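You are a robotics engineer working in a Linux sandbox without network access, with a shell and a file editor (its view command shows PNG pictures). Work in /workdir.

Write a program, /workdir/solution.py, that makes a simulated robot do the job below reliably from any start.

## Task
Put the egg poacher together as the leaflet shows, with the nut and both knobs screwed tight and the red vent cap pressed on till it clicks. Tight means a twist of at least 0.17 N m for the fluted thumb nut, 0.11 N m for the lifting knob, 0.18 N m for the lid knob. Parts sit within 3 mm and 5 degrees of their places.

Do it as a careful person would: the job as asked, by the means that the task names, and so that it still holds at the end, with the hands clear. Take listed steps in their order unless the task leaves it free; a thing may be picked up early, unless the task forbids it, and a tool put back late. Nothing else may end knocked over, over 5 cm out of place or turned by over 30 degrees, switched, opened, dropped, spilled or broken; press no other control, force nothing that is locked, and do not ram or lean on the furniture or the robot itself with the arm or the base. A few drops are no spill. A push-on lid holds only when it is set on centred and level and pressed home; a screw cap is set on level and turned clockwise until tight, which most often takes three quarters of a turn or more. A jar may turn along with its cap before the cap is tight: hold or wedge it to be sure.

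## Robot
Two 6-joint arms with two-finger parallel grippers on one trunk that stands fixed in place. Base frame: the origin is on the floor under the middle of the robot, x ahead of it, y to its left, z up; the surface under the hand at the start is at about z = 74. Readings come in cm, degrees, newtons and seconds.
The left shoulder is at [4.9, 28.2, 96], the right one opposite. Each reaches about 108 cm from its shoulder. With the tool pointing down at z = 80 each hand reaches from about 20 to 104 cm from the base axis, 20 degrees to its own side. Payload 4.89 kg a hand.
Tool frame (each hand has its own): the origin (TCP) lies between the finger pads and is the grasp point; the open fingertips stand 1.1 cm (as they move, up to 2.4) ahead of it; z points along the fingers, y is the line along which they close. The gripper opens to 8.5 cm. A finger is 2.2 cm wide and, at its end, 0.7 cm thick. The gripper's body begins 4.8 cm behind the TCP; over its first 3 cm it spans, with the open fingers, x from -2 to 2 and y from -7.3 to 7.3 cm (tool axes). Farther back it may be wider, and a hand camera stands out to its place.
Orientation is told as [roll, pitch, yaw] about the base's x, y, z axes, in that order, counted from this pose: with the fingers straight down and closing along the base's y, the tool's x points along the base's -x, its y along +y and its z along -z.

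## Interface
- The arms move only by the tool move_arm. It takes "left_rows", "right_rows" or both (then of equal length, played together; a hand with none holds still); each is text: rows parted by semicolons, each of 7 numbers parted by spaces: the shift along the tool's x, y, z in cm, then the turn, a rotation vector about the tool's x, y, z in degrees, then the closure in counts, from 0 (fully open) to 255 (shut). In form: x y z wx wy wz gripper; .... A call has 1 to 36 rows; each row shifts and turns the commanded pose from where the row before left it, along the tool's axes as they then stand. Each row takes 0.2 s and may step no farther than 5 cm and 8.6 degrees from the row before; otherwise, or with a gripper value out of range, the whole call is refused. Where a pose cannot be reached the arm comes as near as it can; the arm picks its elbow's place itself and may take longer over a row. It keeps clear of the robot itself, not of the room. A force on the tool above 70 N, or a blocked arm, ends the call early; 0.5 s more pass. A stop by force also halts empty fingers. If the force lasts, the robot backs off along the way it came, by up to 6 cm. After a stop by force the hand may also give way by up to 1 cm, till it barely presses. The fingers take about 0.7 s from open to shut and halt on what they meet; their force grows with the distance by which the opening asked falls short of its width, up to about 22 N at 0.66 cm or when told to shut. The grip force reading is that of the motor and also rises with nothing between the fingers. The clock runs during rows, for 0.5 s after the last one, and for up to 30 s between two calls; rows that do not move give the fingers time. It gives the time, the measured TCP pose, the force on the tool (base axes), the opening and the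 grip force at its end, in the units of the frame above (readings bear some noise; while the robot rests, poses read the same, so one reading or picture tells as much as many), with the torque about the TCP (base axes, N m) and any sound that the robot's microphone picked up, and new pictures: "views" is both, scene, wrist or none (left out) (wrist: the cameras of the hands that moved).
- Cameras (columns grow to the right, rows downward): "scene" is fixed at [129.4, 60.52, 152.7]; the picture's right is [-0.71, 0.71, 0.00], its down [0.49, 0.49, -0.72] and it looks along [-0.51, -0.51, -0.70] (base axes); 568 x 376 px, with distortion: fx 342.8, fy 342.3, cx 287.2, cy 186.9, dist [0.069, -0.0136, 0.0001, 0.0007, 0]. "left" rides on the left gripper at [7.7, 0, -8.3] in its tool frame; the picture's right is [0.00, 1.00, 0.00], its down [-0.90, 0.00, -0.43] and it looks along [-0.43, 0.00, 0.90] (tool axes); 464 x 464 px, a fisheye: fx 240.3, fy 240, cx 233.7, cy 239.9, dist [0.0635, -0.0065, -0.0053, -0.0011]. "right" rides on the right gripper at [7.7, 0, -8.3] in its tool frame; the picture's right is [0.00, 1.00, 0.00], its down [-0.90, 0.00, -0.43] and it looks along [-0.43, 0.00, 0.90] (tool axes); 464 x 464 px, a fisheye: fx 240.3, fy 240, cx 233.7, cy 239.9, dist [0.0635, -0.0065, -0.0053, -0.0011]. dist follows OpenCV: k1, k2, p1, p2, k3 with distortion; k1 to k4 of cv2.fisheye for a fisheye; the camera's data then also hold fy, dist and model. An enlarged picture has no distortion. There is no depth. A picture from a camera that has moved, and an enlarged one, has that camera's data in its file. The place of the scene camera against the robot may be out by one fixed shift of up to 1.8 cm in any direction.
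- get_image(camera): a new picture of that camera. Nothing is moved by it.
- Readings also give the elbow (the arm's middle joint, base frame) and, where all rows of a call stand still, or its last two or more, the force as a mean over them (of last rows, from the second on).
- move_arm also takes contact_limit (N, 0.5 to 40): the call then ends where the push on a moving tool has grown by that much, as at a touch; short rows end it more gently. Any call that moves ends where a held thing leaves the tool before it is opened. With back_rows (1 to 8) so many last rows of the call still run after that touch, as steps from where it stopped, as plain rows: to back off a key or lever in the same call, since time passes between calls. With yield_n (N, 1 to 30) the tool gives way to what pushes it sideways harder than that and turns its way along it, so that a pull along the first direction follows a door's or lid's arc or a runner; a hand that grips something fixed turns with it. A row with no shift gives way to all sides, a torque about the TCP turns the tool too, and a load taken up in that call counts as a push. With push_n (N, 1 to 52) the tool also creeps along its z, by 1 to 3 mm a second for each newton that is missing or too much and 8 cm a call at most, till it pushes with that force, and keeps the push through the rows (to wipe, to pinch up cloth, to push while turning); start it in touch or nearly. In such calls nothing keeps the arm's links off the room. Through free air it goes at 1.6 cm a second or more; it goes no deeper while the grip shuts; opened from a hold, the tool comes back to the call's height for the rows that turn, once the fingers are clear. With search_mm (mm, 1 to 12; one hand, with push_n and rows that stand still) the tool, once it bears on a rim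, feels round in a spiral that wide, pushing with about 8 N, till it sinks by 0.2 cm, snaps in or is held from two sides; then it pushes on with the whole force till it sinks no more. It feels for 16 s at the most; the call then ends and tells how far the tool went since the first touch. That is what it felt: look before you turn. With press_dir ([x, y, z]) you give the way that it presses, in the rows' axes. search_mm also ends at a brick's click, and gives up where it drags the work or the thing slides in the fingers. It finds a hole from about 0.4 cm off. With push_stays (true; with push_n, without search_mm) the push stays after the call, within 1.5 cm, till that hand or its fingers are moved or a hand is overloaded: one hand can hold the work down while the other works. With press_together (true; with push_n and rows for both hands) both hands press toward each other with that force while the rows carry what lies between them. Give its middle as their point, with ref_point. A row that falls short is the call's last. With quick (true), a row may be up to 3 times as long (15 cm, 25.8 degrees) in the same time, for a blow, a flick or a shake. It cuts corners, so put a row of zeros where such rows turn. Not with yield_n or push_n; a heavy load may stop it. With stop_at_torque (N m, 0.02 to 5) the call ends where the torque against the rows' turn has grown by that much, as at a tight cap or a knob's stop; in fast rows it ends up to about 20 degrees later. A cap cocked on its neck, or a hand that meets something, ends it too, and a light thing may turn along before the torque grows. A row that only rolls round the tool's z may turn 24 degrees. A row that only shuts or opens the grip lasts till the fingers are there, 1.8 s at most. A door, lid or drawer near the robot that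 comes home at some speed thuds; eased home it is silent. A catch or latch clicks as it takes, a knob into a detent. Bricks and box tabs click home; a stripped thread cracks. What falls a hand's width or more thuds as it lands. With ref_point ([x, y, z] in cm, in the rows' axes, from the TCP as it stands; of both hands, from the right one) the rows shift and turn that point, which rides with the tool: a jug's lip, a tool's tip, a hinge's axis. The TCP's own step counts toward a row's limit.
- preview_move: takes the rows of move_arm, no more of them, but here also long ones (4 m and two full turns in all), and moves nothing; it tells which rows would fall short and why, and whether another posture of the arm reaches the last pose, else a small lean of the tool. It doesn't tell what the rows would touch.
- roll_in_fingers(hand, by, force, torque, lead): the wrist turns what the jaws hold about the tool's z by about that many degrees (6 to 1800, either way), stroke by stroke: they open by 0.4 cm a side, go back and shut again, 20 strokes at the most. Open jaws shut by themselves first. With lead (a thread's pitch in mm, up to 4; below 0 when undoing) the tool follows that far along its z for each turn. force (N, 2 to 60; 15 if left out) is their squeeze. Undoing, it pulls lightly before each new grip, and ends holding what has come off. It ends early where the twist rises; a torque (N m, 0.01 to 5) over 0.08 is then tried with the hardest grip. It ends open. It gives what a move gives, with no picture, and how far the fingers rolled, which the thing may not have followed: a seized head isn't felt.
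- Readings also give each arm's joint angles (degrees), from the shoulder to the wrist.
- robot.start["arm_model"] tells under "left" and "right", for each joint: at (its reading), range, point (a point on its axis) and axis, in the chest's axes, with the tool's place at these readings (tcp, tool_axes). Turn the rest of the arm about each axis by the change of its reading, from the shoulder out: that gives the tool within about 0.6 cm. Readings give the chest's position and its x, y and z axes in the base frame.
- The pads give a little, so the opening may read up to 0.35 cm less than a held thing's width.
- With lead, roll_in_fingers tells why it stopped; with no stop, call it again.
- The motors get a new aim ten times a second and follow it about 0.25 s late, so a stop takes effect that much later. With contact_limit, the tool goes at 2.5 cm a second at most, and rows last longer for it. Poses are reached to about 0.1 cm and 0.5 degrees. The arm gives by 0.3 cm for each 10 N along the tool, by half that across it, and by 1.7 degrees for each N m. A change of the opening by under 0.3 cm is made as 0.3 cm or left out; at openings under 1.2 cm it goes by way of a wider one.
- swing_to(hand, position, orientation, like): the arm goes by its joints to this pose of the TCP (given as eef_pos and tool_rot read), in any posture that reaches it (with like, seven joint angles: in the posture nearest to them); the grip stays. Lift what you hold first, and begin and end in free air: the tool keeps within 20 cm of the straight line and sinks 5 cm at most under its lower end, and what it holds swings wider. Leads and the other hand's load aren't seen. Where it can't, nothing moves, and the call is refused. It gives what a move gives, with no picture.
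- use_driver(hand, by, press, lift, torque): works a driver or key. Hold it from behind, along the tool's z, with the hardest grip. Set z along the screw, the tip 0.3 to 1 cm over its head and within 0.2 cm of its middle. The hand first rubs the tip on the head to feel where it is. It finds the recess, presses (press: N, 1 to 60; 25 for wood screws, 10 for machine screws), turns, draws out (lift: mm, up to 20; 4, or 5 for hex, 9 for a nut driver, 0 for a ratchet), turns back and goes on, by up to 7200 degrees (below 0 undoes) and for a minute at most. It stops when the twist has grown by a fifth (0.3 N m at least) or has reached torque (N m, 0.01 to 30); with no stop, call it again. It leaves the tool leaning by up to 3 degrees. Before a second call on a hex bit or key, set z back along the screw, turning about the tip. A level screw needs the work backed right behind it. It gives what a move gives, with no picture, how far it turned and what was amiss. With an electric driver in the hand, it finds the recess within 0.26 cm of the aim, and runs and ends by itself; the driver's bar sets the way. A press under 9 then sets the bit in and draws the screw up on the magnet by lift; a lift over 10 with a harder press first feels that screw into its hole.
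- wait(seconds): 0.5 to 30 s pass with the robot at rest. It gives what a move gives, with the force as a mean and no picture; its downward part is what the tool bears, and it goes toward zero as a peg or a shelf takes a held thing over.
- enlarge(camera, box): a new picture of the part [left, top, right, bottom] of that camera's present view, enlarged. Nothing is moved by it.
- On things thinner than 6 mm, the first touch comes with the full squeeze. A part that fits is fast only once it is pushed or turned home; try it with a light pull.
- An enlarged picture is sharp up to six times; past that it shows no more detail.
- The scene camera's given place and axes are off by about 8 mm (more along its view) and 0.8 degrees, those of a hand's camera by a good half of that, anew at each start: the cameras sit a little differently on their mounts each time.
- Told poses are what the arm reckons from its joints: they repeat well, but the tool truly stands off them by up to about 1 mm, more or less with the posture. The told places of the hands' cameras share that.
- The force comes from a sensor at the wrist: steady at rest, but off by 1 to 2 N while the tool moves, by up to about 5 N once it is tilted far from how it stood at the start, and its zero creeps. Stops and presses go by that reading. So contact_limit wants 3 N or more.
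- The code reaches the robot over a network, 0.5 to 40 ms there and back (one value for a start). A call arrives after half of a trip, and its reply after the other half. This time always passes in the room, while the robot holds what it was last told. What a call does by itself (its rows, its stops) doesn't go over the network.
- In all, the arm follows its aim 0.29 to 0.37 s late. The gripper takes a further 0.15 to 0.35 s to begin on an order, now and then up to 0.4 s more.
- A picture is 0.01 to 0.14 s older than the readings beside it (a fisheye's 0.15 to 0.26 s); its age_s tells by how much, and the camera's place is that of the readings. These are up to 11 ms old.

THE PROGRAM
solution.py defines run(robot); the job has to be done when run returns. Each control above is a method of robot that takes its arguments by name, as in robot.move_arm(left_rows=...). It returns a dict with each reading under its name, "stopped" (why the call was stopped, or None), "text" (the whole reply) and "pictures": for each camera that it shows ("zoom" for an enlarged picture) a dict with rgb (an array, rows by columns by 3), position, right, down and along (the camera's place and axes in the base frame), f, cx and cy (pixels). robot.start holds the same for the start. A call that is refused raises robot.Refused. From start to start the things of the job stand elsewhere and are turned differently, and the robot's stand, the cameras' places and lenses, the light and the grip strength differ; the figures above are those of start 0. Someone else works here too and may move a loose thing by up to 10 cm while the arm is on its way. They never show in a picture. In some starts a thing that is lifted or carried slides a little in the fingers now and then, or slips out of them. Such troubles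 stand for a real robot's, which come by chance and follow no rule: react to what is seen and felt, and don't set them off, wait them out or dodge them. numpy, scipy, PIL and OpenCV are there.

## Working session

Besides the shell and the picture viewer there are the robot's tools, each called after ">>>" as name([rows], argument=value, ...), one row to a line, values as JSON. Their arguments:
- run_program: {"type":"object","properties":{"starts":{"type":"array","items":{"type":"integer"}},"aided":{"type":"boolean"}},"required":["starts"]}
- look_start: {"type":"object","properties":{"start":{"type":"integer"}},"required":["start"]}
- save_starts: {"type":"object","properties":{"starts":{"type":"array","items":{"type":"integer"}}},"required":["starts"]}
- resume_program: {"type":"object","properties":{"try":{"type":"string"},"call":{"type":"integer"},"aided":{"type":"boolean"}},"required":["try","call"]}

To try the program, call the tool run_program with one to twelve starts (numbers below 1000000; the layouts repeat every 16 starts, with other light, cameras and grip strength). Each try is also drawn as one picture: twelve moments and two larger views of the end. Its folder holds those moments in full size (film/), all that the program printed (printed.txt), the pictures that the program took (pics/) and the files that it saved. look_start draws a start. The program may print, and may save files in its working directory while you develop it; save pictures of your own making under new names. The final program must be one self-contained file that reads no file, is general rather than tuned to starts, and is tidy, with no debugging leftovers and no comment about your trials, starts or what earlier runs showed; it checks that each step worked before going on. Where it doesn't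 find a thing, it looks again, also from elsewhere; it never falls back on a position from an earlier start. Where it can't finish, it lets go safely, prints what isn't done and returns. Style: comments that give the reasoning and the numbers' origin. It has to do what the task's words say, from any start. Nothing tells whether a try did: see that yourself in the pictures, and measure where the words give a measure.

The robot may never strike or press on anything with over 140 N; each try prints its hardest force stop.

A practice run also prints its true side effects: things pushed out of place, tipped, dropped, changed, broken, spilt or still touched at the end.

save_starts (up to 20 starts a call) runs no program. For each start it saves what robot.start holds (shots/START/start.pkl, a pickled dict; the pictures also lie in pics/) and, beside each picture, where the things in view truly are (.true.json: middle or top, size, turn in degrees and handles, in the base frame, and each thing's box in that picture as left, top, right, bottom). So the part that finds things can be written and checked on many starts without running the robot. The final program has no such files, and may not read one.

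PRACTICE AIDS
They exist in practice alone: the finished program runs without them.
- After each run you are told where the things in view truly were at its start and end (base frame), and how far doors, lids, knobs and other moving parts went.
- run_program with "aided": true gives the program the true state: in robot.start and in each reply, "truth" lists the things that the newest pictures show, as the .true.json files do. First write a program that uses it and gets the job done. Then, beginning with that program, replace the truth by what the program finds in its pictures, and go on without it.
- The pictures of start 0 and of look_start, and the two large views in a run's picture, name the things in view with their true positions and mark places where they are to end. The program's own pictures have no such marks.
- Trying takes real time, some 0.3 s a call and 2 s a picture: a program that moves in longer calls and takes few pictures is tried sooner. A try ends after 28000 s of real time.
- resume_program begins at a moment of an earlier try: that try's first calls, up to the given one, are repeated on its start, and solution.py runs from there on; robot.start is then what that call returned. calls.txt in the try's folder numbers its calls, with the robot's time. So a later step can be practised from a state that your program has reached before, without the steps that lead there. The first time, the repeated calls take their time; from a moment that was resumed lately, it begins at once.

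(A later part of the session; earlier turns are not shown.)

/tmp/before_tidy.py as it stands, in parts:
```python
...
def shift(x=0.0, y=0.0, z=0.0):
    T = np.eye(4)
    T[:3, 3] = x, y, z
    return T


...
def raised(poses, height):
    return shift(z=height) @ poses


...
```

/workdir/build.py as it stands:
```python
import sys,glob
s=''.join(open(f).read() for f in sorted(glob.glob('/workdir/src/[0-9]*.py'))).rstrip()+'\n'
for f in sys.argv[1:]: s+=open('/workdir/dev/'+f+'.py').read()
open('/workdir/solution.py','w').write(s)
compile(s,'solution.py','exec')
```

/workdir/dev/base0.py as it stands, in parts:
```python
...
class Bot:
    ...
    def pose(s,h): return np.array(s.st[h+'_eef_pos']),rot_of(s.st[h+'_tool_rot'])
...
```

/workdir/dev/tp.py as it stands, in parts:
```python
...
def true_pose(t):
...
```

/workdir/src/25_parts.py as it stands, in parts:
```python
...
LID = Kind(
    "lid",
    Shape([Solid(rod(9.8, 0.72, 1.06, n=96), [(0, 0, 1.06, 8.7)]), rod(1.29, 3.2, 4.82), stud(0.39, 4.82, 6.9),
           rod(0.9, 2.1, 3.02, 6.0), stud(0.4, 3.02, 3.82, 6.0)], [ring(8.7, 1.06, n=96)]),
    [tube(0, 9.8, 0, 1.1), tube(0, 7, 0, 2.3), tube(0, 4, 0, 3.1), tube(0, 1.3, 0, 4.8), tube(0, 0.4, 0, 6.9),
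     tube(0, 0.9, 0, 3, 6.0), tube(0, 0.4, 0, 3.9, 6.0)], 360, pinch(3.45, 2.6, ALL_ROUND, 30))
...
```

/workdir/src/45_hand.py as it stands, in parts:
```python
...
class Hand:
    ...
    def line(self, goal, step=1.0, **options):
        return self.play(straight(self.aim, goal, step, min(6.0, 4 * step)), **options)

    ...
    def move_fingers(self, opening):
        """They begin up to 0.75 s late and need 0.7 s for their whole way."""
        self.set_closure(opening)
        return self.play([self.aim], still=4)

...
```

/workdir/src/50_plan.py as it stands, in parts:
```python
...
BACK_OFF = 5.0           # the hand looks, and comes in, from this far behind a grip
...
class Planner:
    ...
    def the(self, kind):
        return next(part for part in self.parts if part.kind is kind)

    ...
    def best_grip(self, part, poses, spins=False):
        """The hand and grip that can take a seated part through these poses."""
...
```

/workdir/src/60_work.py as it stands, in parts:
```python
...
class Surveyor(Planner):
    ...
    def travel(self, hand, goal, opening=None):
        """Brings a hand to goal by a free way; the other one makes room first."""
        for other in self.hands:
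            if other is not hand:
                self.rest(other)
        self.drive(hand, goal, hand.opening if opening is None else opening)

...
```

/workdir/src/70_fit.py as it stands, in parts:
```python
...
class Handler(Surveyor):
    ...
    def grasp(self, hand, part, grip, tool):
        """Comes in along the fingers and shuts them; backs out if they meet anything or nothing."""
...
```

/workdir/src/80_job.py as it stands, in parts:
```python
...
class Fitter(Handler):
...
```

>>> run_program(starts=[164,165,166,167,168,169,170,171,172,173,174,175])

```text
start 164: the program ran to its end; ended at 1654 s after 775 calls; force stops 0; side effects: none; picture: runs/074_start164/film.png
truly, at the start (base frame, cm): poacher pan middle [69.0, 7.8, 77.5], turned 90.0 degrees; pan handle middle [80.1, 32.7, 74.8], turned 71.0 degrees; three-armed trivet middle [44.6, 50.2, 76.9], turned 155.0 degrees; cup plate middle [42.7, -29.6, 74.9], turned -124.0 degrees; poaching cup middle [58.8, 26.3, 76.4], turned 134.0 degrees; poaching cup middle [69.1, 25.6, 76.4], turned 92.0 degrees; poaching cup middle [60.8, 41.1, 76.4], turned -98.0 degrees; poaching cup middle [74.4, 49.0, 76.4], turned 25.0 degrees; poacher lid middle [72.5, -19.5, 77.4], turned -30.0 degrees; finger guard middle [62.7, -10.5, 74.6], turned 63.0 degrees; fluted thumb nut middle [88.2, 9.7, 75.2], turned 10.0 degrees; lifting knob middle [66.6, 54.1, 75.2], turned 76.0 degrees; lid knob middle [69.6, -37.5, 75.5], turned -137.0 degrees; vent cap middle [88.5, 0.3, 74.8], turned -129.0 degrees; leaflet middle [40.8, 7.3, 87.3], turned 90.0 degrees
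truly, at the end (base frame, cm): poacher pan middle [68.9, 7.8, 77.5], turned 90.0 degrees; pan handle middle [68.9, 23.9, 79.4], turned 90.0 degrees; cup plate middle [68.9, 5.0, 78.6], turned -90.0 degrees; poaching cup middle [72.7, 8.7, 77.8], turned 44.0 degrees; poaching cup middle [65.1, 1.4, 77.8], turned -136.0 degrees; poaching cup middle [65.2, 8.7, 77.8], turned 132.0 degrees; poaching cup middle [72.4, 1.4, 77.8], turned -45.0 degrees; poacher lid middle [68.9, 5.0, 83.7], turned 91.0 degrees; finger guard middle [69.0, 5.0, 85.8], turned 78.0 degrees; fluted thumb nut middle [68.9, 18.6, 81.4], turned 6.0 degrees; lifting knob middle [68.8, 5.0, 80.8], turned 60.0 degrees; lid knob middle [68.9, 5.0, 87.9], turned -95.0 degrees; vent cap middle [74.9, 5.1, 84.2], turned -129.0 degrees
Trying again, since the plate has slipped out of the fingers.
Trying again, since the lid has slid in the fingers.
Trying again, since the lid has slipped out of the fingers.
Trying again, since the lid has slid in the fingers.
The egg poacher is put together.

start 165: the program ran to its end; ended at 1531 s after 732 calls; force stops 0; side effects: none; picture: runs/074_start165/film.png
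truly, at the start (base frame, cm): poacher pan middle [79.0, 2.8, 77.5], turned 90.0 degrees; pan handle middle [90.4, 13.4, 74.8], turned 95.0 degrees; three-armed trivet middle [52.8, 40.3, 76.9], turned 168.0 degrees; cup plate middle [52.8, -33.7, 74.9], turned 90.0 degrees; poaching cup middle [66.4, 18.2, 76.4], turned 168.0 degrees; poaching cup middle [81.8, 21.8, 76.4], turned 8.0 degrees; poaching cup middle [79.6, 49.9, 76.4], turned -145.0 degrees; poaching cup middle [100.4, 29.3, 76.4], turned 51.0 degrees; poacher lid middle [86.5, -25.7, 77.4], turned -30.0 degrees; finger guard middle [64.4, -15.2, 74.6], turned 85.0 degrees; fluted thumb nut middle [101.1, 44.1, 75.2], turned -48.0 degrees; lifting knob middle [84.1, 33.9, 75.2], turned -161.0 degrees; lid knob middle [78.0, -47.1, 75.5], turned 80.0 degrees; vent cap middle [64.7, 4.2, 74.8], turned -38.0 degrees; leaflet middle [49.1, 4.0, 87.3], turned 90.0 degrees
truly, at the end (base frame, cm): poacher pan middle [79.0, 2.8, 77.5], turned 90.0 degrees; pan handle middle [79.0, 18.8, 79.4], turned 90.0 degrees; three-armed trivet middle [76.9, -0.1, 77.4], turned 91.0 degrees; cup plate middle [78.9, -0.1, 78.6], turned 90.0 degrees; poaching cup middle [82.6, -3.7, 77.8], turned -45.0 degrees; poaching cup middle [82.6, 3.5, 77.8], turned 45.0 degrees; poaching cup middle [75.2, 3.6, 77.8], turned 135.0 degrees; poaching cup middle [75.3, -3.8, 77.8], turned -135.0 degrees; poacher lid middle [79.0, 0.0, 83.7], turned 89.0 degrees; finger guard middle [79.0, 0.0, 85.8], turned 98.0 degrees; fluted thumb nut middle [79.1, 13.6, 81.4], turned -39.0 degrees; lifting knob middle [78.9, -0.1, 80.8], turned -115.0 degrees; lid knob middle [79.0, 0.0, 87.9], turned 120.0 degrees; vent cap middle [85.0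, -0.1, 84.2], turned -29.0 degrees
Trying again, since the lid has slid in the fingers.
Trying again, since the lid has slid in the fingers.
The egg poacher is put together.

start 166: the program ran to its end; ended at 1407 s after 655 calls; force stops 0; side effects: none; picture: runs/074_start166/film.png
truly, at the start (base frame, cm): poacher pan middle [76.2, -7.1, 77.5], turned 94.0 degrees; pan handle middle [78.9, 17.1, 74.8], turned -77.0 degrees; three-armed trivet middle [60.2, 42.8, 76.9], turned -159.0 degrees; cup plate middle [55.1, -43.0, 74.9], turned 122.0 degrees; poaching cup middle [62.0, 4.0, 76.4], turned 160.0 degrees; poaching cup middle [93.0, 23.8, 76.4], turned 44.0 degrees; poaching cup middle [64.2, 18.7, 76.4], turned -134.0 degrees; poaching cup middle [90.4, 45.8, 76.4], turned 178.0 degrees; poacher lid middle [84.6, -33.2, 77.4], turned 1.0 degrees; finger guard middle [60.6, -13.1, 74.6], turned 92.0 degrees; fluted thumb nut middle [55.5, 22.1, 75.2], turned -32.0 degrees; lifting knob middle [84.6, 37.9, 75.2], turned -179.0 degrees; lid knob middle [78.6, -49.9, 75.5], turned 25.0 degrees; vent cap middle [98.9, -6.4, 74.8], turned -90.0 degrees; leaflet middle [46.0, -5.9, 87.3], turned 90.0 degrees
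truly, at the end (base frame, cm): poacher pan middle [76.1, -7.2, 77.5], turned 93.0 degrees; pan handle middle [75.2, 8.9, 79.4], turned 93.0 degrees; three-armed trivet middle [77.3, -11.6, 77.4], turned -148.0 degrees; cup plate middle [76.3, -9.9, 78.6], turned -176.0 degrees; poaching cup middle [79.7, -5.9, 77.8], turned 49.0 degrees; poaching cup middle [80.3, -13.4, 77.8], turned -42.0 degrees; poaching cup middle [72.9, -13.9, 77.8], turned -132.0 degrees; poaching cup middle [72.4, -6.5, 77.8], turned 138.0 degrees; poacher lid middle [76.5, -10.0, 83.7], turned 94.0 degrees; finger guard middle [76.5, -10.1, 85.8], turned 85.0 degrees; fluted thumb nut middle [75.5, 3.6, 81.4], turned -51.0 degrees; lifting knob middle [76.2, -9.9, 80.8], turned 167.0 degrees; lid knob middle [76.5, -10.0, 87.9], turned 41.0 degrees; vent cap middle [82.4, -9.6, 84.2], turned -93.0 degrees; churn paddle middle [60.0, 79.0, 75.5], turned 115.0 degrees
Trying again, since the trivet is not where it was.
The egg poacher is put together.

start 167: the program ran to its end; ended at 2061 s after 971 calls; force stops 0; side effects: none; picture: runs/074_start167/film.png
truly, at the start (base frame, cm): poacher pan middle [84.0, 12.8, 77.5], turned 90.0 degrees; pan handle middle [76.4, 35.7, 74.8], turned -166.0 degrees; three-armed trivet middle [62.5, 53.5, 76.9], turned -92.0 degrees; cup plate middle [64.0, -23.4, 74.9], turned -42.0 degrees; poaching cup middle [71.2, 24.4, 76.4], turned 152.0 degrees; poaching cup middle [99.6, 17.1, 76.4], turned 155.0 degrees; poaching cup middle [84.0, 48.8, 76.4], turned 113.0 degrees; poaching cup middle [109.4, 29.8, 76.4], turned 145.0 degrees; poacher lid middle [94.3, -17.3, 77.4], turned -165.0 degrees; finger guard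 middle [69.1, 4.0, 74.6], turned 15.0 degrees; fluted thumb nut middle [84.0, 58.8, 75.2], turned 10.0 degrees; lifting knob middle [107.4, 47.9, 75.2], turned 41.0 degrees; lid knob middle [94.9, -34.4, 75.5], turned 152.0 degrees; vent cap middle [81.1, 27.9, 74.8], turned -109.0 degrees; leaflet middle [54.1, 14.0, 87.3], turned 90.0 degrees
truly, at the end (base frame, cm): poacher pan middle [84.0, 13.0, 77.5], turned 89.0 degrees; pan handle middle [84.2, 29.1, 79.4], turned 89.0 degrees; cup plate middle [83.9, 10.1, 78.6], turned -1.0 degrees; poaching cup middle [80.2, 13.7, 77.8], turned 136.0 degrees; poaching cup middle [80.2, 6.4, 77.8], turned -136.0 degrees; poaching cup middle [87.6, 13.6, 77.8], turned 47.0 degrees; poaching cup middle [87.4, 6.3, 77.8], turned -44.0 degrees; poacher lid middle [84.0, 10.1, 83.7], turned 89.0 degrees; finger guard middle [84.0, 10.0, 85.8], turned 13.0 degrees; fluted thumb nut middle [84.1, 23.8, 81.4], turned -24.0 degrees; lifting knob middle [83.9, 10.1, 80.8], turned 0.0 degrees; lid knob middle [84.0, 10.1, 87.9], turned 174.0 degrees; vent cap middle [90.0, 10.0, 84.2], turned -124.0 degrees
Trying again, since the handle has slid in the fingers.
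Trying again, since the handle has slid in the fingers.
Trying again, since the plate has slid in the fingers.
Trying again, since the lid knob does not go in.
The egg poacher is put together.

start 168: the program ran to its end; ended at 1634 s after 758 calls; force stops 0; side effects: none; picture: runs/074_start168/film.png
truly, at the start (base frame, cm): poacher pan middle [56.3, 18.0, 77.5], turned 87.0 degrees; pan handle middle [62.9, 57.8, 74.8], turned -4.0 degrees; three-armed trivet middle [39.4, 55.8, 76.9], turned -156.0 degrees; cup plate middle [40.4, -17.1, 74.9], turned -113.0 degrees; poaching cup middle [65.3, 36.8, 76.4], turned 77.0 degrees; poaching cup middle [63.9, 48.0, 76.4], turned 130.0 degrees; poaching cup middle [87.5, 22.9, 76.4], turned 175.0 degrees; poaching cup middle [72.3, 68.9, 76.4], turned 103.0 degrees; poacher lid middle [73.2, -8.7, 77.4], turned -165.0 degrees; finger guard middle [49.4, -1.1, 74.6], turned 88.0 degrees; fluted thumb nut middle [77.4, 41.0, 75.2], turned -164.0 degrees; lifting knob middle [49.4, 36.3, 75.2], turned -72.0 degrees; lid knob middle [61.5, -25.2, 75.5], turned 74.0 degrees; vent cap middle [74.6, 12.3, 74.8], turned 149.0 degrees; leaflet middle [30.9, 20.8, 87.3], turned 90.0 degrees
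truly, at the end (base frame, cm): poacher pan middle [56.2, 18.0, 77.5], turned 86.0 degrees; pan handle middle [57.3, 34.0, 79.4], turned 86.0 degrees; cup plate middle [56.0, 15.2, 78.6], turned -94.0 degrees; poaching cup middle [59.4, 11.2, 77.8], turned -49.0 degrees; poaching cup middle [52.1, 11.8, 77.8], turned -139.0 degrees; poaching cup middle [52.6, 19.1, 77.8], turned 132.0 degrees; poaching cup middle [59.9, 18.6, 77.8], turned 41.0 degrees; poacher lid middle [56.1, 15.1, 83.7], turned 87.0 degrees; finger guard middle [56.0, 15.1, 85.8], turned 101.0 degrees; fluted thumb nut middle [57.0, 28.8, 81.4], turned -162.0 degrees; lifting knob middle [55.9, 15.2, 80.8], turned -50.0 degrees; lid knob middle [56.1, 15.1, 87.9], turned 111.0 degrees; vent cap middle [62.1, 14.7, 84.2], turned 161.0 degrees
Trying again, since the trivet has slid in the fingers.
Trying again, since the cup has slid in the fingers.
Trying again, since the cup has slipped out of the fingers.
Trying again, since the lid has slipped out of the fingers.
The egg poacher is put together.

start 169: the program ran to its end; ended at 1643 s after 784 calls; force stops 0; side effects: none; picture: runs/074_start169/film.png
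truly, at the start (base frame, cm): poacher pan middle [84.0, 12.8, 77.5], turned 90.0 degrees; pan handle middle [102.1, 22.1, 74.8], turned 60.0 degrees; three-armed trivet middle [58.1, 54.6, 76.9], turned -28.0 degrees; cup plate middle [57.0, -20.8, 74.9], turned -90.0 degrees; poaching cup middle [70.3, 26.2, 76.4], turned 165.0 degrees; poaching cup middle [85.4, 31.1, 76.4], turned -93.0 degrees; poaching cup middle [98.2, 43.9, 76.4], turned 61.0 degrees; poaching cup middle [76.1, 63.3, 76.4], turned 126.0 degrees; poacher lid middle [86.8, -15.7, 77.4], turned -25.0 degrees; finger guard middle [68.8, 3.6, 74.6], turned -117.0 degrees; fluted thumb nut middle [80.3, 41.1, 75.2], turned -125.0 degrees; lifting knob middle [97.7, 55.9, 75.2], turned 124.0 degrees; lid knob middle [77.7, -36.7, 75.5], turned -59.0 degrees; vent cap middle [101.1, 7.0, 74.8], turned -66.0 degrees; leaflet middle [54.1, 14.0, 87.3], turned 90.0 degrees
truly, at the end (base frame, cm): poacher pan middle [84.0, 12.8, 77.5], turned 90.0 degrees; pan handle middle [84.0, 28.8, 79.4], turned 90.0 degrees; cup plate middle [84.0, 10.0, 78.6], turned -90.0 degrees; poaching cup middle [80.3, 13.6, 77.8], turned 134.0 degrees; poaching cup middle [80.3, 6.3, 77.8], turned -135.0 degrees; poaching cup middle [87.7, 6.2, 77.8], turned -44.0 degrees; poaching cup middle [87.7, 13.6, 77.8], turned 45.0 degrees; poacher lid middle [83.9, 9.9, 83.7], turned 90.0 degrees; finger guard middle [83.9, 9.9, 85.8], turned -103.0 degrees; fluted thumb nut middle [84.0, 23.5, 81.4], turned -115.0 degrees; lifting knob middle [84.0, 10.0, 80.8], turned 126.0 degrees; lid knob middle [83.9, 9.9, 87.9], turned -64.0 degrees; vent cap middle [89.9, 9.9, 84.2], turned -71.0 degrees
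The egg poacher is put together.

start 170: the program ran to its end; ended at 1893 s after 887 calls; force stops 0; side effects: none; picture: runs/074_start170/film.png
truly, at the start (base frame, cm): poacher pan middle [75.4, 2.2, 77.5], turned 86.0 degrees; pan handle middle [82.3, 28.0, 74.8], turned 88.0 degrees; three-armed trivet middle [55.5, 49.5, 76.9], turned 25.0 degrees; cup plate middle [57.8, -33.0, 74.9], turned 88.0 degrees; poaching cup middle [61.5, 11.4, 76.4], turned 165.0 degrees; poaching cup middle [101.4, 21.4, 76.4], turned 67.0 degrees; poaching cup middle [47.0, 33.3, 76.4], turned -28.0 degrees; poaching cup middle [62.8, 31.5, 76.4], turned 92.0 degrees; poacher lid middle [88.4, -25.2, 77.4], turned 167.0 degrees; finger guard middle [95.6, 0.1, 74.6], turned -89.0 degrees; fluted thumb nut middle [74.3, 32.6, 75.2], turned 108.0 degrees; lifting knob middle [91.5, 18.6, 75.2], turned 132.0 degrees; lid knob middle [70.8, -34.2, 75.5], turned 93.0 degrees; vent cap middle [74.8, 23.3, 74.8], turned -15.0 degrees; leaflet middle [44.1, 4.0, 87.3], turned 90.0 degrees
truly, at the end (base frame, cm): poacher pan middle [75.5, 2.2, 77.5], turned 85.0 degrees; pan handle middle [76.8, 18.2, 79.4], turned 85.0 degrees; three-armed trivet middle [76.4, 1.0, 77.4], turned -34.0 degrees; cup plate middle [75.3, -0.6, 78.6], turned 175.0 degrees; poaching cup middle [72.0, 3.4, 77.8], turned 131.0 degrees; poaching cup middle [71.4, -3.9, 77.8], turned -140.0 degrees; poaching cup middle [78.7, -4.5, 77.8], turned -50.0 degrees; poaching cup middle [79.3, 2.7, 77.8], turned 40.0 degrees; poacher lid middle [75.2, -0.7, 83.7], turned 84.0 degrees; finger guard middle [75.2, -0.7, 85.8], turned 106.0 degrees; fluted thumb nut middle [76.4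, 12.9, 81.4], turned 136.0 degrees; lifting knob middle [75.3, -0.6, 80.8], turned 178.0 degrees; lid knob middle [75.2, -0.7, 87.9], turned 20.0 degrees; vent cap middle [81.1, -1.3, 84.2], turned -67.0 degrees
Trying again, since the plate has slipped out of the fingers.
Trying again, since the lifting knob has slid in the fingers.
Trying again, since the finger guard has slid in the fingers.
The egg poacher is put together.

start 171: the program ran to its end; ended at 1480 s after 698 calls; force stops 0; side effects: none; picture: runs/074_start171/film.png
truly, at the start (base frame, cm): poacher pan middle [78.6, -6.8, 77.5], turned -5.0 degrees; pan handle middle [79.4, 20.8, 74.8], turned 9.0 degrees; three-armed trivet middle [47.8, 28.3, 76.9], turned 89.0 degrees; cup plate middle [47.7, -39.6, 74.9], turned -14.0 degrees; poaching cup middle [58.1, 2.0, 76.4], turned 171.0 degrees; poaching cup middle [60.1, 13.3, 76.4], turned -179.0 degrees; poaching cup middle [87.1, 12.4, 76.4], turned 173.0 degrees; poaching cup middle [62.3, 41.9, 76.4], turned -96.0 degrees; poacher lid middle [79.5, -34.4, 77.4], turned -18.0 degrees; finger guard middle [60.7, -23.3, 74.6], turned 72.0 degrees; fluted thumb nut middle [71.5, 8.4, 75.2], turned -37.0 degrees; lifting knob middle [66.3, 32.6, 75.2], turned -143.0 degrees; lid knob middle [73.6, -52.8, 75.5], turned -146.0 degrees; vent cap middle [60.1, -15.4, 74.8], turned -73.0 degrees; leaflet middle [40.6, -5.3, 87.3], turned 91.0 degrees
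truly, at the end (base frame, cm): poacher pan middle [78.7, -6.8, 77.5], turned -5.0 degrees; pan handle middle [94.6, -8.2, 79.4], turned -5.0 degrees; three-armed trivet middle [74.0, -7.4, 77.4], turned 115.0 degrees; cup plate middle [75.7, -6.6, 78.6], turned -5.0 degrees; poaching cup middle [79.7, -3.3, 77.8], turned 38.0 degrees; poaching cup middle [71.7, -9.9, 77.8], turned -140.0 degrees; poaching cup middle [72.4, -2.7, 77.8], turned 129.0 degrees; poaching cup middle [79.0, -10.6, 77.8], turned -50.0 degrees; poacher lid middle [75.9, -6.7, 83.7], turned -5.0 degrees; finger guard middle [75.8, -6.7, 85.8], turned 75.0 degrees; fluted thumb nut middle [89.4, -7.7, 81.4], turned -101.0 degrees; lifting knob middle [75.8, -6.6, 80.8], turned -124.0 degrees; lid knob middle [75.9, -6.7, 87.9], turned -110.0 degrees; vent cap middle [75.3, -12.6, 84.2], turned -139.0 degrees; churn paddle middle [55.0, 79.0, 75.5], turned 115.0 degrees
Trying again, since the cup has slipped out of the fingers.
Trying again, since the cup has slid in the fingers.
Trying again, since the cup has slid in the fingers.
The egg poacher is put together.

start 172: the program ran to its end; ended at 1557 s after 750 calls; force stops 0; side effects: none; picture: runs/074_start172/film.png
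truly, at the start (base frame, cm): poacher pan middle [74.0, -2.2, 77.5], turned 90.0 degrees; pan handle middle [89.4, 17.2, 74.8], turned -167.0 degrees; three-armed trivet middle [53.1, 47.3, 76.9], turned -12.0 degrees; cup plate middle [55.9, -47.6, 74.9], turned 61.0 degrees; poaching cup middle [60.7, 9.5, 76.4], turned 150.0 degrees; poaching cup middle [51.9, 29.4, 76.4], turned 105.0 degrees; poaching cup middle [69.3, 33.3, 76.4], turned 171.0 degrees; poaching cup middle [79.0, 47.5, 76.4], turned 42.0 degrees; poacher lid middle [92.3, -28.6, 77.4], turned -173.0 degrees; finger guard middle [70.0, -24.5, 74.6], turned 109.0 degrees; fluted thumb nut middle [71.3, 15.6, 75.2], turned 142.0 degrees; lifting knob middle [89.2, 26.3, 75.2], turned -25.0 degrees; lid knob middle [83.7, -46.2, 75.5], turned -49.0 degrees; vent cap middle [94.8, -9.3, 74.8], turned 104.0 degrees; leaflet middle [44.1, -1.0, 87.3], turned 90.0 degrees
truly, at the end (base frame, cm): poacher pan middle [73.9, -2.2, 77.5], turned 89.0 degrees; pan handle middle [74.1, 13.9, 79.4], turned 89.0 degrees; cup plate middle [73.8, -4.9, 78.6], turned 89.0 degrees; poaching cup middle [70.3, -1.2, 77.8], turned 134.0 degrees; poaching cup middle [77.5, -1.4, 77.8], turned 44.0 degrees; poaching cup middle [70.1, -8.6, 77.8], turned -136.0 degrees; poaching cup middle [77.5, -8.6, 77.8], turned -46.0 degrees; poacher lid middle [74.0, -5.0, 83.7], turned 90.0 degrees; finger guard middle [74.0, -5.0, 85.8], turned 118.0 degrees; fluted thumb nut middle [74.0, 8.6, 81.4], turned -85.0 degrees; lifting knob middle [73.8, -4.9, 80.8], turned 2.0 degrees; lid knob middle [74.0, -5.0, 87.9], turned -18.0 degrees; vent cap middle [80.0, -5.0, 84.2], turned 89.0 degrees
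Trying again, since the handle has slid in the fingers.
Trying again, since the nut has slid in the fingers.
Trying again, since the nut has slid in the fingers.
Trying again, since the cup has slid in the fingers.
The egg poacher is put together.

start 173: the program ran to its end; ended at 1369 s after 671 calls; force stops 0; side effects: none; picture: runs/074_start173/film.png
truly, at the start (base frame, cm): poacher pan middle [65.0, -1.3, 77.5], turned 86.0 degrees; pan handle middle [95.8, 19.2, 74.8], turned 3.0 degrees; three-armed trivet middle [54.9, 39.8, 76.9], turned 90.0 degrees; cup plate middle [44.0, -38.7, 74.9], turned 83.0 degrees; poaching cup middle [81.9, 7.3, 76.4], turned -112.0 degrees; poaching cup middle [63.3, 20.7, 76.4], turned -8.0 degrees; poaching cup middle [75.3, 20.1, 76.4], turned -150.0 degrees; poaching cup middle [64.0, 53.6, 76.4], turned 15.0 degrees; poacher lid middle [72.5, -29.5, 77.4], turned -30.0 degrees; finger guard middle [58.9, -23.7, 74.6], turned 72.0 degrees; fluted thumb nut middle [81.0, 34.5, 75.2], turned -113.0 degrees; lifting knob middle [73.9, 31.8, 75.2], turned -169.0 degrees; lid knob middle [70.4, -51.1, 75.5], turned -177.0 degrees; vent cap middle [53.9, 16.3, 74.8], turned 44.0 degrees; leaflet middle [40.6, -1.3, 87.3], turned 92.0 degrees
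truly, at the end (base frame, cm): poacher pan middle [64.9, -1.1, 77.5], turned 86.0 degrees; pan handle middle [66.0, 14.9, 79.4], turned 85.0 degrees; three-armed trivet middle [62.6, -3.8, 77.4], turned 85.0 degrees; cup plate middle [64.7, -4.0, 78.6], turned 85.0 degrees; poaching cup middle [60.7, -7.4, 77.8], turned -139.0 degrees; poaching cup middle [68.1, -8.0, 77.8], turned -50.0 degrees; poaching cup middle [61.4, 0.0, 77.8], turned 133.0 degrees; poaching cup middle [68.6, -0.6, 77.8], turned 41.0 degrees; poacher lid middle [64.6, -4.0, 83.7], turned 87.0 degrees; finger guard middle [64.6, -4.0, 85.8], turned 115.0 degrees; fluted thumb nut middle [65.6, 9.7, 81.4], turned -87.0 degrees; lifting knob middle [64.6, -3.9, 80.8], turned -124.0 degrees; lid knob middle [64.6, -4.0, 87.9], turned -120.0 degrees; vent cap middle [70.6, -4.3, 84.2], turned -5.0 degrees
Trying again, since the nut is not where it was.
Trying again, since the nut has slid in the fingers.
The egg poacher is put together.

start 174: the program ran to its end; ended at 1152 s after 567 calls; force stops 0; side effects: none; picture: runs/074_start174/film.png
truly, at the start (base frame, cm): poacher pan middle [67.2, -4.6, 77.5], turned 91.0 degrees; pan handle middle [85.8, 1.5, 74.8], turned -77.0 degrees; three-armed trivet middle [37.7, 32.1, 76.9], turned 4.0 degrees; cup plate middle [43.9, -44.5, 74.9], turned -146.0 degrees; poaching cup middle [52.0, 6.1, 76.4], turned 169.0 degrees; poaching cup middle [52.3, 32.9, 76.4], turned -105.0 degrees; poaching cup middle [73.3, 17.3, 76.4], turned -88.0 degrees; poaching cup middle [81.1, 45.8, 76.4], turned -70.0 degrees; poacher lid middle [76.6, -38.7, 77.4], turned -168.0 degrees; finger guard middle [50.0, -6.5, 74.6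], turned -161.0 degrees; fluted thumb nut middle [60.0, 40.8, 75.2], turned 67.0 degrees; lifting knob middle [61.1, 23.5, 75.2], turned 26.0 degrees; lid knob middle [65.3, -57.6, 75.5], turned -107.0 degrees; vent cap middle [56.0, 16.0, 74.8], turned -112.0 degrees; leaflet middle [34.3, -3.3, 87.3], turned 90.0 degrees
truly, at the end (base frame, cm): poacher pan middle [67.2, -4.6, 77.5], turned 91.0 degrees; pan handle middle [66.9, 11.5, 79.4], turned 91.0 degrees; three-armed trivet middle [68.1, -5.6, 77.4], turned -29.0 degrees; cup plate middle [67.2, -7.4, 78.6], turned -89.0 degrees; poaching cup middle [63.6, -3.8, 77.8], turned 135.0 degrees; poaching cup middle [63.5, -11.1, 77.8], turned -135.0 degrees; poaching cup middle [71.0, -11.0, 77.8], turned -44.0 degrees; poaching cup middle [70.9, -3.7, 77.8], turned 46.0 degrees; poacher lid middle [67.4, -7.4, 83.7], turned 92.0 degrees; finger guard middle [67.3, -7.4, 85.8], turned -174.0 degrees; fluted thumb nut middle [67.0, 6.2, 81.4], turned 38.0 degrees; lifting knob middle [67.2, -7.4, 80.8], turned 50.0 degrees; lid knob middle [67.4, -7.4, 87.9], turned -67.0 degrees; vent cap middle [73.4, -7.2, 84.2], turned -155.0 degrees; churn paddle middle [50.0, 79.0, 75.5], turned 115.0 degrees
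The egg poacher is put together.

start 175: the program ran to its end; ended at 1707 s after 826 calls; force stops 0; side effects: none; picture: runs/074_start175/film.png
truly, at the start (base frame, cm): poacher pan middle [79.0, -2.2, 77.5], turned 90.0 degrees; pan handle middle [97.0, -4.9, 74.8], turned -102.0 degrees; three-armed trivet middle [53.1, 40.7, 76.9], turned -118.0 degrees; cup plate middle [53.3, -35.4, 74.9], turned 2.0 degrees; poaching cup middle [66.9, 7.6, 76.4], turned 164.0 degrees; poaching cup middle [101.5, 14.1, 76.4], turned 81.0 degrees; poaching cup middle [78.8, 29.5, 76.4], turned 118.0 degrees; poaching cup middle [97.5, 26.0, 76.4], turned 115.0 degrees; poacher lid middle [92.7, -29.8, 77.4], turned -170.0 degrees; finger guard middle [71.7, -27.0, 74.6], turned 128.0 degrees; fluted thumb nut middle [99.5, 42.8, 75.2], turned 20.0 degrees; lifting knob middle [72.6, 37.5, 75.2], turned -145.0 degrees; lid knob middle [69.9, -42.3, 75.5], turned -144.0 degrees; vent cap middle [82.8, 21.7, 74.8], turned -8.0 degrees; leaflet middle [50.7, -1.4, 87.3], turned 90.0 degrees
truly, at the end (base frame, cm): poacher pan middle [79.0, -2.1, 77.5], turned 90.0 degrees; pan handle middle [79.0, 13.9, 79.4], turned 90.0 degrees; three-armed trivet middle [79.9, -6.7, 77.4], turned -150.0 degrees; cup plate middle [79.0, -4.9, 78.6], turned -1.0 degrees; poaching cup middle [82.7, -1.2, 77.8], turned 45.0 degrees; poaching cup middle [75.3, -1.2, 77.8], turned 134.0 degrees; poaching cup middle [75.3, -8.5, 77.8], turned -136.0 degrees; poaching cup middle [82.7, -8.7, 77.8], turned -46.0 degrees; poacher lid middle [79.2, -4.9, 83.7], turned 89.0 degrees; finger guard middle [79.2, -4.9, 85.8], turned 153.0 degrees; fluted thumb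 nut middle [79.1, 8.7, 81.4], turned 6.0 degrees; lifting knob middle [78.9, -5.0, 80.8], turned -119.0 degrees; lid knob middle [79.2, -4.9, 87.9], turned -89.0 degrees; vent cap middle [85.2, -5.0, 84.2], turned -175.0 degrees
Trying again, since the handle has slid in the fingers.
Trying again, since the cup was not gripped.
Trying again, since the cup has slipped out of the fingers.
The egg poacher is put together.
```

```bash
cd /workdir; grep -v "^  #\|^    ev\|^hint\|^CLUES\|see settled" runs/074_start166/log.txt | cut -c1-190 | sed -n '/STEP 9/,$p'; ls runs/074_start166 | grep -v "^ov_\|^state"; cat dev/res.py
```

```text
STEP 9 lid call 514 t 1071.2
TAKE lid (84.59 -33.20 73.93 y-88.8 t0.0) right lean 0 cost 0.0 width 2.6 fits True
see seize lid (84.53 -33.25 73.93 y-88.7 t0.0) moved [0.06 -0.05 0.00 0.00 0.00 0.11] share 0.84
see seize lid (84.45 -33.38 73.93 y-88.9 t0.0) moved [0.12 -0.09 0.00 0.00 0.00 -0.16] share 0.91
hold vs grip [-0.06 0.06 -0.04 -0.20 0.00 -0.28] bias [0.00 0.00 0.00 0.04 -0.01 -0.01] share 0.92 (22s)
slid 0.03 hold vs grip [-0.08 0.06 -0.05 -0.20 -0.02 -0.26] (1s)
see insert pan (76.39 -9.97 73.93 y94.3 t0.0) moved [-0.00 -0.03 0.00 0.00 0.00 0.37] share 0.83
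LOWERED lid left -0.09 push -0.7 (10s)
see see_seated lid (76.32 -10.09 80.23 y6.6 t0.0) moved [-0.05 -0.11 0.00 0.00 0.00 2.59] share 0.81
INSPECT lid [-0.05 -0.11 0.00 0.00 0.00 2.59] -> None (3s)
STEP 10 finger guard call 535 t 1126.5
TAKE finger guard (60.61 -13.25 73.93 y-0.5 t0.0) left lean 0 cost 0.0 width 2.2 fits True
see seize finger guard (60.64 -13.13 73.93 y-0.5 t0.0) moved [0.02 0.12 0.00 0.00 0.00 0.00] share 0.84
see seize finger guard (60.59 -13.06 73.93 y-0.5 t0.0) moved [-0.04 0.07 0.00 0.00 0.00 0.00] share 0.88
hold vs grip [-0.02 -0.02 -0.00 -0.00 0.10 0.28] bias [0.03 -0.02 -0.04 -0.23 -0.39 -0.00] share 0.91 (23s)
slid 0.03 hold vs grip [-0.03 0.00 0.00 0.00 -0.05 0.28] (1s)
see insert lid (76.34 -10.06 80.23 y7.4 t0.0) moved [0.02 0.02 0.00 0.00 0.00 0.81] share 0.64
LOWERED finger guard left 0.08 push 0.9 (11s)
see see_seated lid (76.41 -10.07 80.23 y5.1 t0.0) moved [0.07 -0.02 0.00 0.00 0.00 -2.26] share 0.55
see see_seated finger guard (76.44 -10.12 85.05 y5.1 t0.0) moved [0.02 -0.05 0.00 0.00 0.00 0.00] share 0.64
INSPECT finger guard [0.02 -0.05 0.00 0.00 0.00 0.00] -> None (3s)
STEP 11 lid knob call 556 t 1184.0
TAKE lid knob (78.57 -49.96 73.93 y1.1 t0.0) right lean 0 cost 0.0 width 4.0 fits True
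see seize lid knob (78.54 -50.00 73.93 y1.1 t0.0) moved [-0.03 -0.04 0.00 0.00 0.00 0.00] share 0.83
see seize lid knob (78.50 -50.07 73.93 y1.1 t0.0) moved [-0.05 -0.07 0.00 0.00 0.00 0.00] share 0.67
hold vs grip [-0.04 0.11 0.02 0.30 0.10 -0.18] bias [0.05 0.00 -0.05 0.03 0.12 0.00] share 0.87 (14s)
slid 0.01 hold vs grip [-0.04 0.11 0.02 0.30 0.22 -0.18] (1s)
see insert lid (76.33 -10.12 80.23 y5.0 t0.0) moved [-0.08 -0.04 0.00 0.00 0.00 -0.09] share 0.84
STUD [-0.03 -0.02] (1s)
LOWERED lid knob left 0.57 push 1.0 (8s)
STARTED True (24s)
SCREW
TIGHTEN zero 0.01
TIGHT True (8s)
see see_seated lid (76.48 -9.93 80.23 y16.6 t0.0) moved [0.16 0.18 0.00 0.00 0.00 11.63] share 0.88
see see_seated lid knob (76.49 -9.96 86.25 y16.6 t0.0) moved [0.00 -0.04 0.00 0.00 0.00 0.00] share 0.99
INSPECT lid knob [0.00 -0.04 0.00 0.00 0.00 0.00] -> (array([-0.11206187, -0.04341315]), -12.685868183357854) (6s)
ADJUST
see see_seated lid (76.36 -10.08 80.23 y4.1 t0.0) moved [-0.01 -0.11 0.00 0.00 0.00 0.14] share 0.86
see see_seated lid knob (76.37 -10.11 86.25 y4.1 t0.0) moved [0.00 0.01 0.00 0.00 0.00 0.00] share 0.99
INSPECT lid knob [0.00 -0.03 0.00 0.00 0.00 0.00] -> None (6s)
STEP 12 vent cap call 623 t 1342.4
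TAKE vent cap (92.40 -11.06 73.93 y2.2 t0.0) right lean 12 cost 0.5 width 1.8 fits True
see seize vent cap (92.37 -11.08 73.93 y2.2 t0.0) moved [-0.04 -0.02 0.00 0.00 0.00 0.00] share 1.00
see seize vent cap (92.41 -11.30 73.93 y2.2 t0.0) moved [0.04 -0.22 0.00 0.00 0.00 0.00] share 0.92
hold vs grip [-0.04 0.09 0.01 0.20 0.10 0.02] bias [0.03 0.01 -0.02 0.16 -0.28 -0.00] share 0.91 (11s)
slid 0.04 hold vs grip [-0.02 0.11 0.02 0.20 0.31 0.00] (0s)
see insert lid (76.42 -10.25 80.23 y4.7 t0.0) moved [0.04 -0.17 0.00 0.00 0.00 0.61] share 0.90
STUD [-0.06 -0.02] (1s)
LOWERED vent cap left 0.12 push 0.9 (11s)
see see_seated lid (76.41 -10.18 80.23 y4.3 t0.0) moved [-0.00 0.07 0.00 0.00 0.00 -0.41] share 0.97
see see_seated vent cap (82.40 -9.72 83.25 y4.3 t0.0) moved [0.01 0.01 0.00 0.00 0.00 0.00] share 1.00
INSPECT vent cap [0.01 0.01 0.00 0.00 0.00 0.00] -> None (3s)
PRESS
PRESSED True (36s)
see see_seated lid (76.48 -10.13 80.23 y4.2 t0.0) moved [0.07 0.04 0.00 0.00 0.00 -0.14] share 0.94
see see_seated vent cap (82.38 -9.71 83.25 y4.2 t0.0) moved [-0.09 -0.01 0.00 0.00 0.00 0.00] share 1.00
INSPECT vent cap [-0.08 -0.01 0.00 0.00 0.00 0.00] -> None (3s)
CLEAR
calls.txt
film
film.png
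log.txt
pics
printed.txt
solution.py
import re,glob,sys
def P(l):
    m=re.search(r'\(([-\d.]+) ([-\d.]+) ([-\d.]+) y([-\d.]+)',l);return [float(x) for x in m.groups()]
w=lambda a,p:(a+p/2)%p-p/2
for f in sorted(g for p in sys.argv[1:] for g in glob.glob(f'/workdir/runs/{p}*/log.txt')):
    out=[];pan=plate=lid=None
    for l in open(f):
        if l.startswith('see see_seated pan'): pan=P(l)
        if l.startswith('see see_seated plate'): plate=P(l)
        if l.startswith('see see_seated lid ('): lid=P(l)
        if l.startswith('INSPECT lifting'): out.append(f'K{w(plate[3]-pan[3],90):.1f}'+('*' if 'None' not in l else ''))
        if l.startswith('INSPECT cup'): out.append(f'c{w(plate[3]-pan[3],90):.1f}')
        if l.startswith('INSPECT lid knob'): out.append(f'L{w(lid[3]-pan[3],90):.1f}'+('*' if 'None' not in l else ''))
        if l.startswith('INSPECT vent'): out.append(f'v{w(lid[3]-pan[3],90):.1f}')
    print(f.split('/')[-2],' '.join(out))
```

```bash
cd /workdir; cat > dev/yl.py <<'EOF'

def _lidplay(W):
    lid=W.the(LID)
    hand,grip=W.best_grip(lid,lid.pose[None]);tool=lid.pose@grip.hold
    W.travel(hand,tool@shift(z=-BACK_OFF),grip.opening);W.grasp(hand,lid,grip,tool)
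    for d in ((0,0),(0.7,0),(-0.7,0),(0,0.7),(0,-0.7),(0.6,0.6),(-0.6,-0.6)):
        hand.line(shift(*d)@tool,0.1,still=3)
        r=TAP.get_image(camera='scene')
        tr={t['name']:t for t in r['truth']}
        P,L=true_pose(tr['poacher pan']),true_pose(tr['poacher lid'])
        print(d,tr['poacher pan']['centre'],tr['poacher pan']['yaw'],tr['poacher lid']['centre'],(L-P)[:3,3].round(3),hand.force)
    hand.move_fingers(grip.opening);hand.line(raised(hand.pose,6),0.8)
Fitter.assemble=_lidplay
EOF
python3 build.py hook st tr yl; ls runs/074_start166/*.pkl | tail -9; echo 074_start166/state_535.pkl > dev/resume.txt
```

```text
runs/074_start166/state_495.pkl
runs/074_start166/state_514.pkl
runs/074_start166/state_533.pkl
runs/074_start166/state_535.pkl
runs/074_start166/state_553.pkl
runs/074_start166/state_556.pkl
runs/074_start166/state_608.pkl
runs/074_start166/state_623.pkl
runs/074_start166/state_640.pkl
```

>>> resume_program(try="074_start166", call=535, aided=true)

```text
start 166: the program ran to its end; ended at 1170 s after 21 calls; force stops 0; side effects: none; picture: runs/075_start166/film.png
truly, at the start (base frame, cm): poacher pan middle [76.2, -7.1, 77.5], turned 94.0 degrees; pan handle middle [78.9, 17.1, 74.8], turned -77.0 degrees; three-armed trivet middle [60.2, 42.8, 76.9], turned -159.0 degrees; cup plate middle [55.1, -43.0, 74.9], turned 122.0 degrees; poaching cup middle [62.0, 4.0, 76.4], turned 160.0 degrees; poaching cup middle [93.0, 23.8, 76.4], turned 44.0 degrees; poaching cup middle [64.2, 18.7, 76.4], turned -134.0 degrees; poaching cup middle [90.4, 45.8, 76.4], turned 178.0 degrees; poacher lid middle [84.6, -33.2, 77.4], turned 1.0 degrees; finger guard middle [60.6, -13.1, 74.6], turned 92.0 degrees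; fluted thumb nut middle [55.5, 22.1, 75.2], turned -32.0 degrees; lifting knob middle [84.6, 37.9, 75.2], turned -179.0 degrees; lid knob middle [78.6, -49.9, 75.5], turned 25.0 degrees; vent cap middle [98.9, -6.4, 74.8], turned -90.0 degrees; leaflet middle [46.0, -5.9, 87.3], turned 90.0 degrees
truly, at the end (base frame, cm): poacher pan middle [76.1, -7.5, 77.5], turned 94.0 degrees; pan handle middle [75.0, 8.5, 79.4], turned 94.0 degrees; three-armed trivet middle [77.3, -12.0, 77.4], turned -147.0 degrees; cup plate middle [76.3, -10.3, 78.6], turned -175.0 degrees; poaching cup middle [79.7, -6.3, 77.8], turned 50.0 degrees; poaching cup middle [80.2, -13.7, 77.8], turned -41.0 degrees; poaching cup middle [72.9, -14.3, 77.8], turned -131.0 degrees; poaching cup middle [72.4, -7.0, 77.8], turned 138.0 degrees; poacher lid middle [76.1, -10.3, 83.7], turned 114.0 degrees; finger guard middle [60.6, -13.1, 74.6], turned 92.0 degrees; fluted thumb nut middle [75.3, 3.3, 81.4], turned -51.0 degrees; lifting knob middle [76.2, -10.3, 80.8], turned 168.0 degrees; lid knob middle [78.6, -49.9, 75.5], turned 25.0 degrees; vent cap middle [92.4, -11.0, 74.8], turned -81.0 degrees; churn paddle middle [60.0, 79.0, 75.5], turned 115.0 degrees
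(0, 0) [76.1, -7.2, 77.5] 93.0 [76.3, -10.1, 83.7] [ 0.053 -0.104  6.3  ] [0.3 0.  0.7]
(0.7, 0) [76.4, -7.2, 77.5] 94.0 [76.7, -10.0, 83.7] [ 0.105 -0.007  6.3  ] [-6.1  0.6  0.1]
(-0.7, 0) [76.0, -7.3, 77.5] 93.0 [76.0, -10.2, 83.8] [-0.147 -0.104  6.3  ] [7.4 1.  0. ]
(0, 0.7) [76.0, -7.0, 77.5] 93.0 [76.1, -9.6, 83.7] [-0.047  0.196  6.3  ] [-0.7 -7.9  0. ]
(0, -0.7) [76.2, -7.2, 77.5] 93.0 [76.4, -10.2, 83.8] [ 0.053 -0.204  6.3  ] [-2.5  6.7  0.4]
(0.6, 0.6) [76.5, -7.2, 77.5] 95.0 [76.9, -9.9, 83.8] [0.156 0.089 6.3  ] [-4.9 -4.2 -0.1]
(-0.6, -0.6) [76.1, -7.5, 77.5] 94.0 [76.1, -10.3, 83.8] [-0.195 -0.007  6.3  ] [6.4 3.3 0.3]
assembled
```

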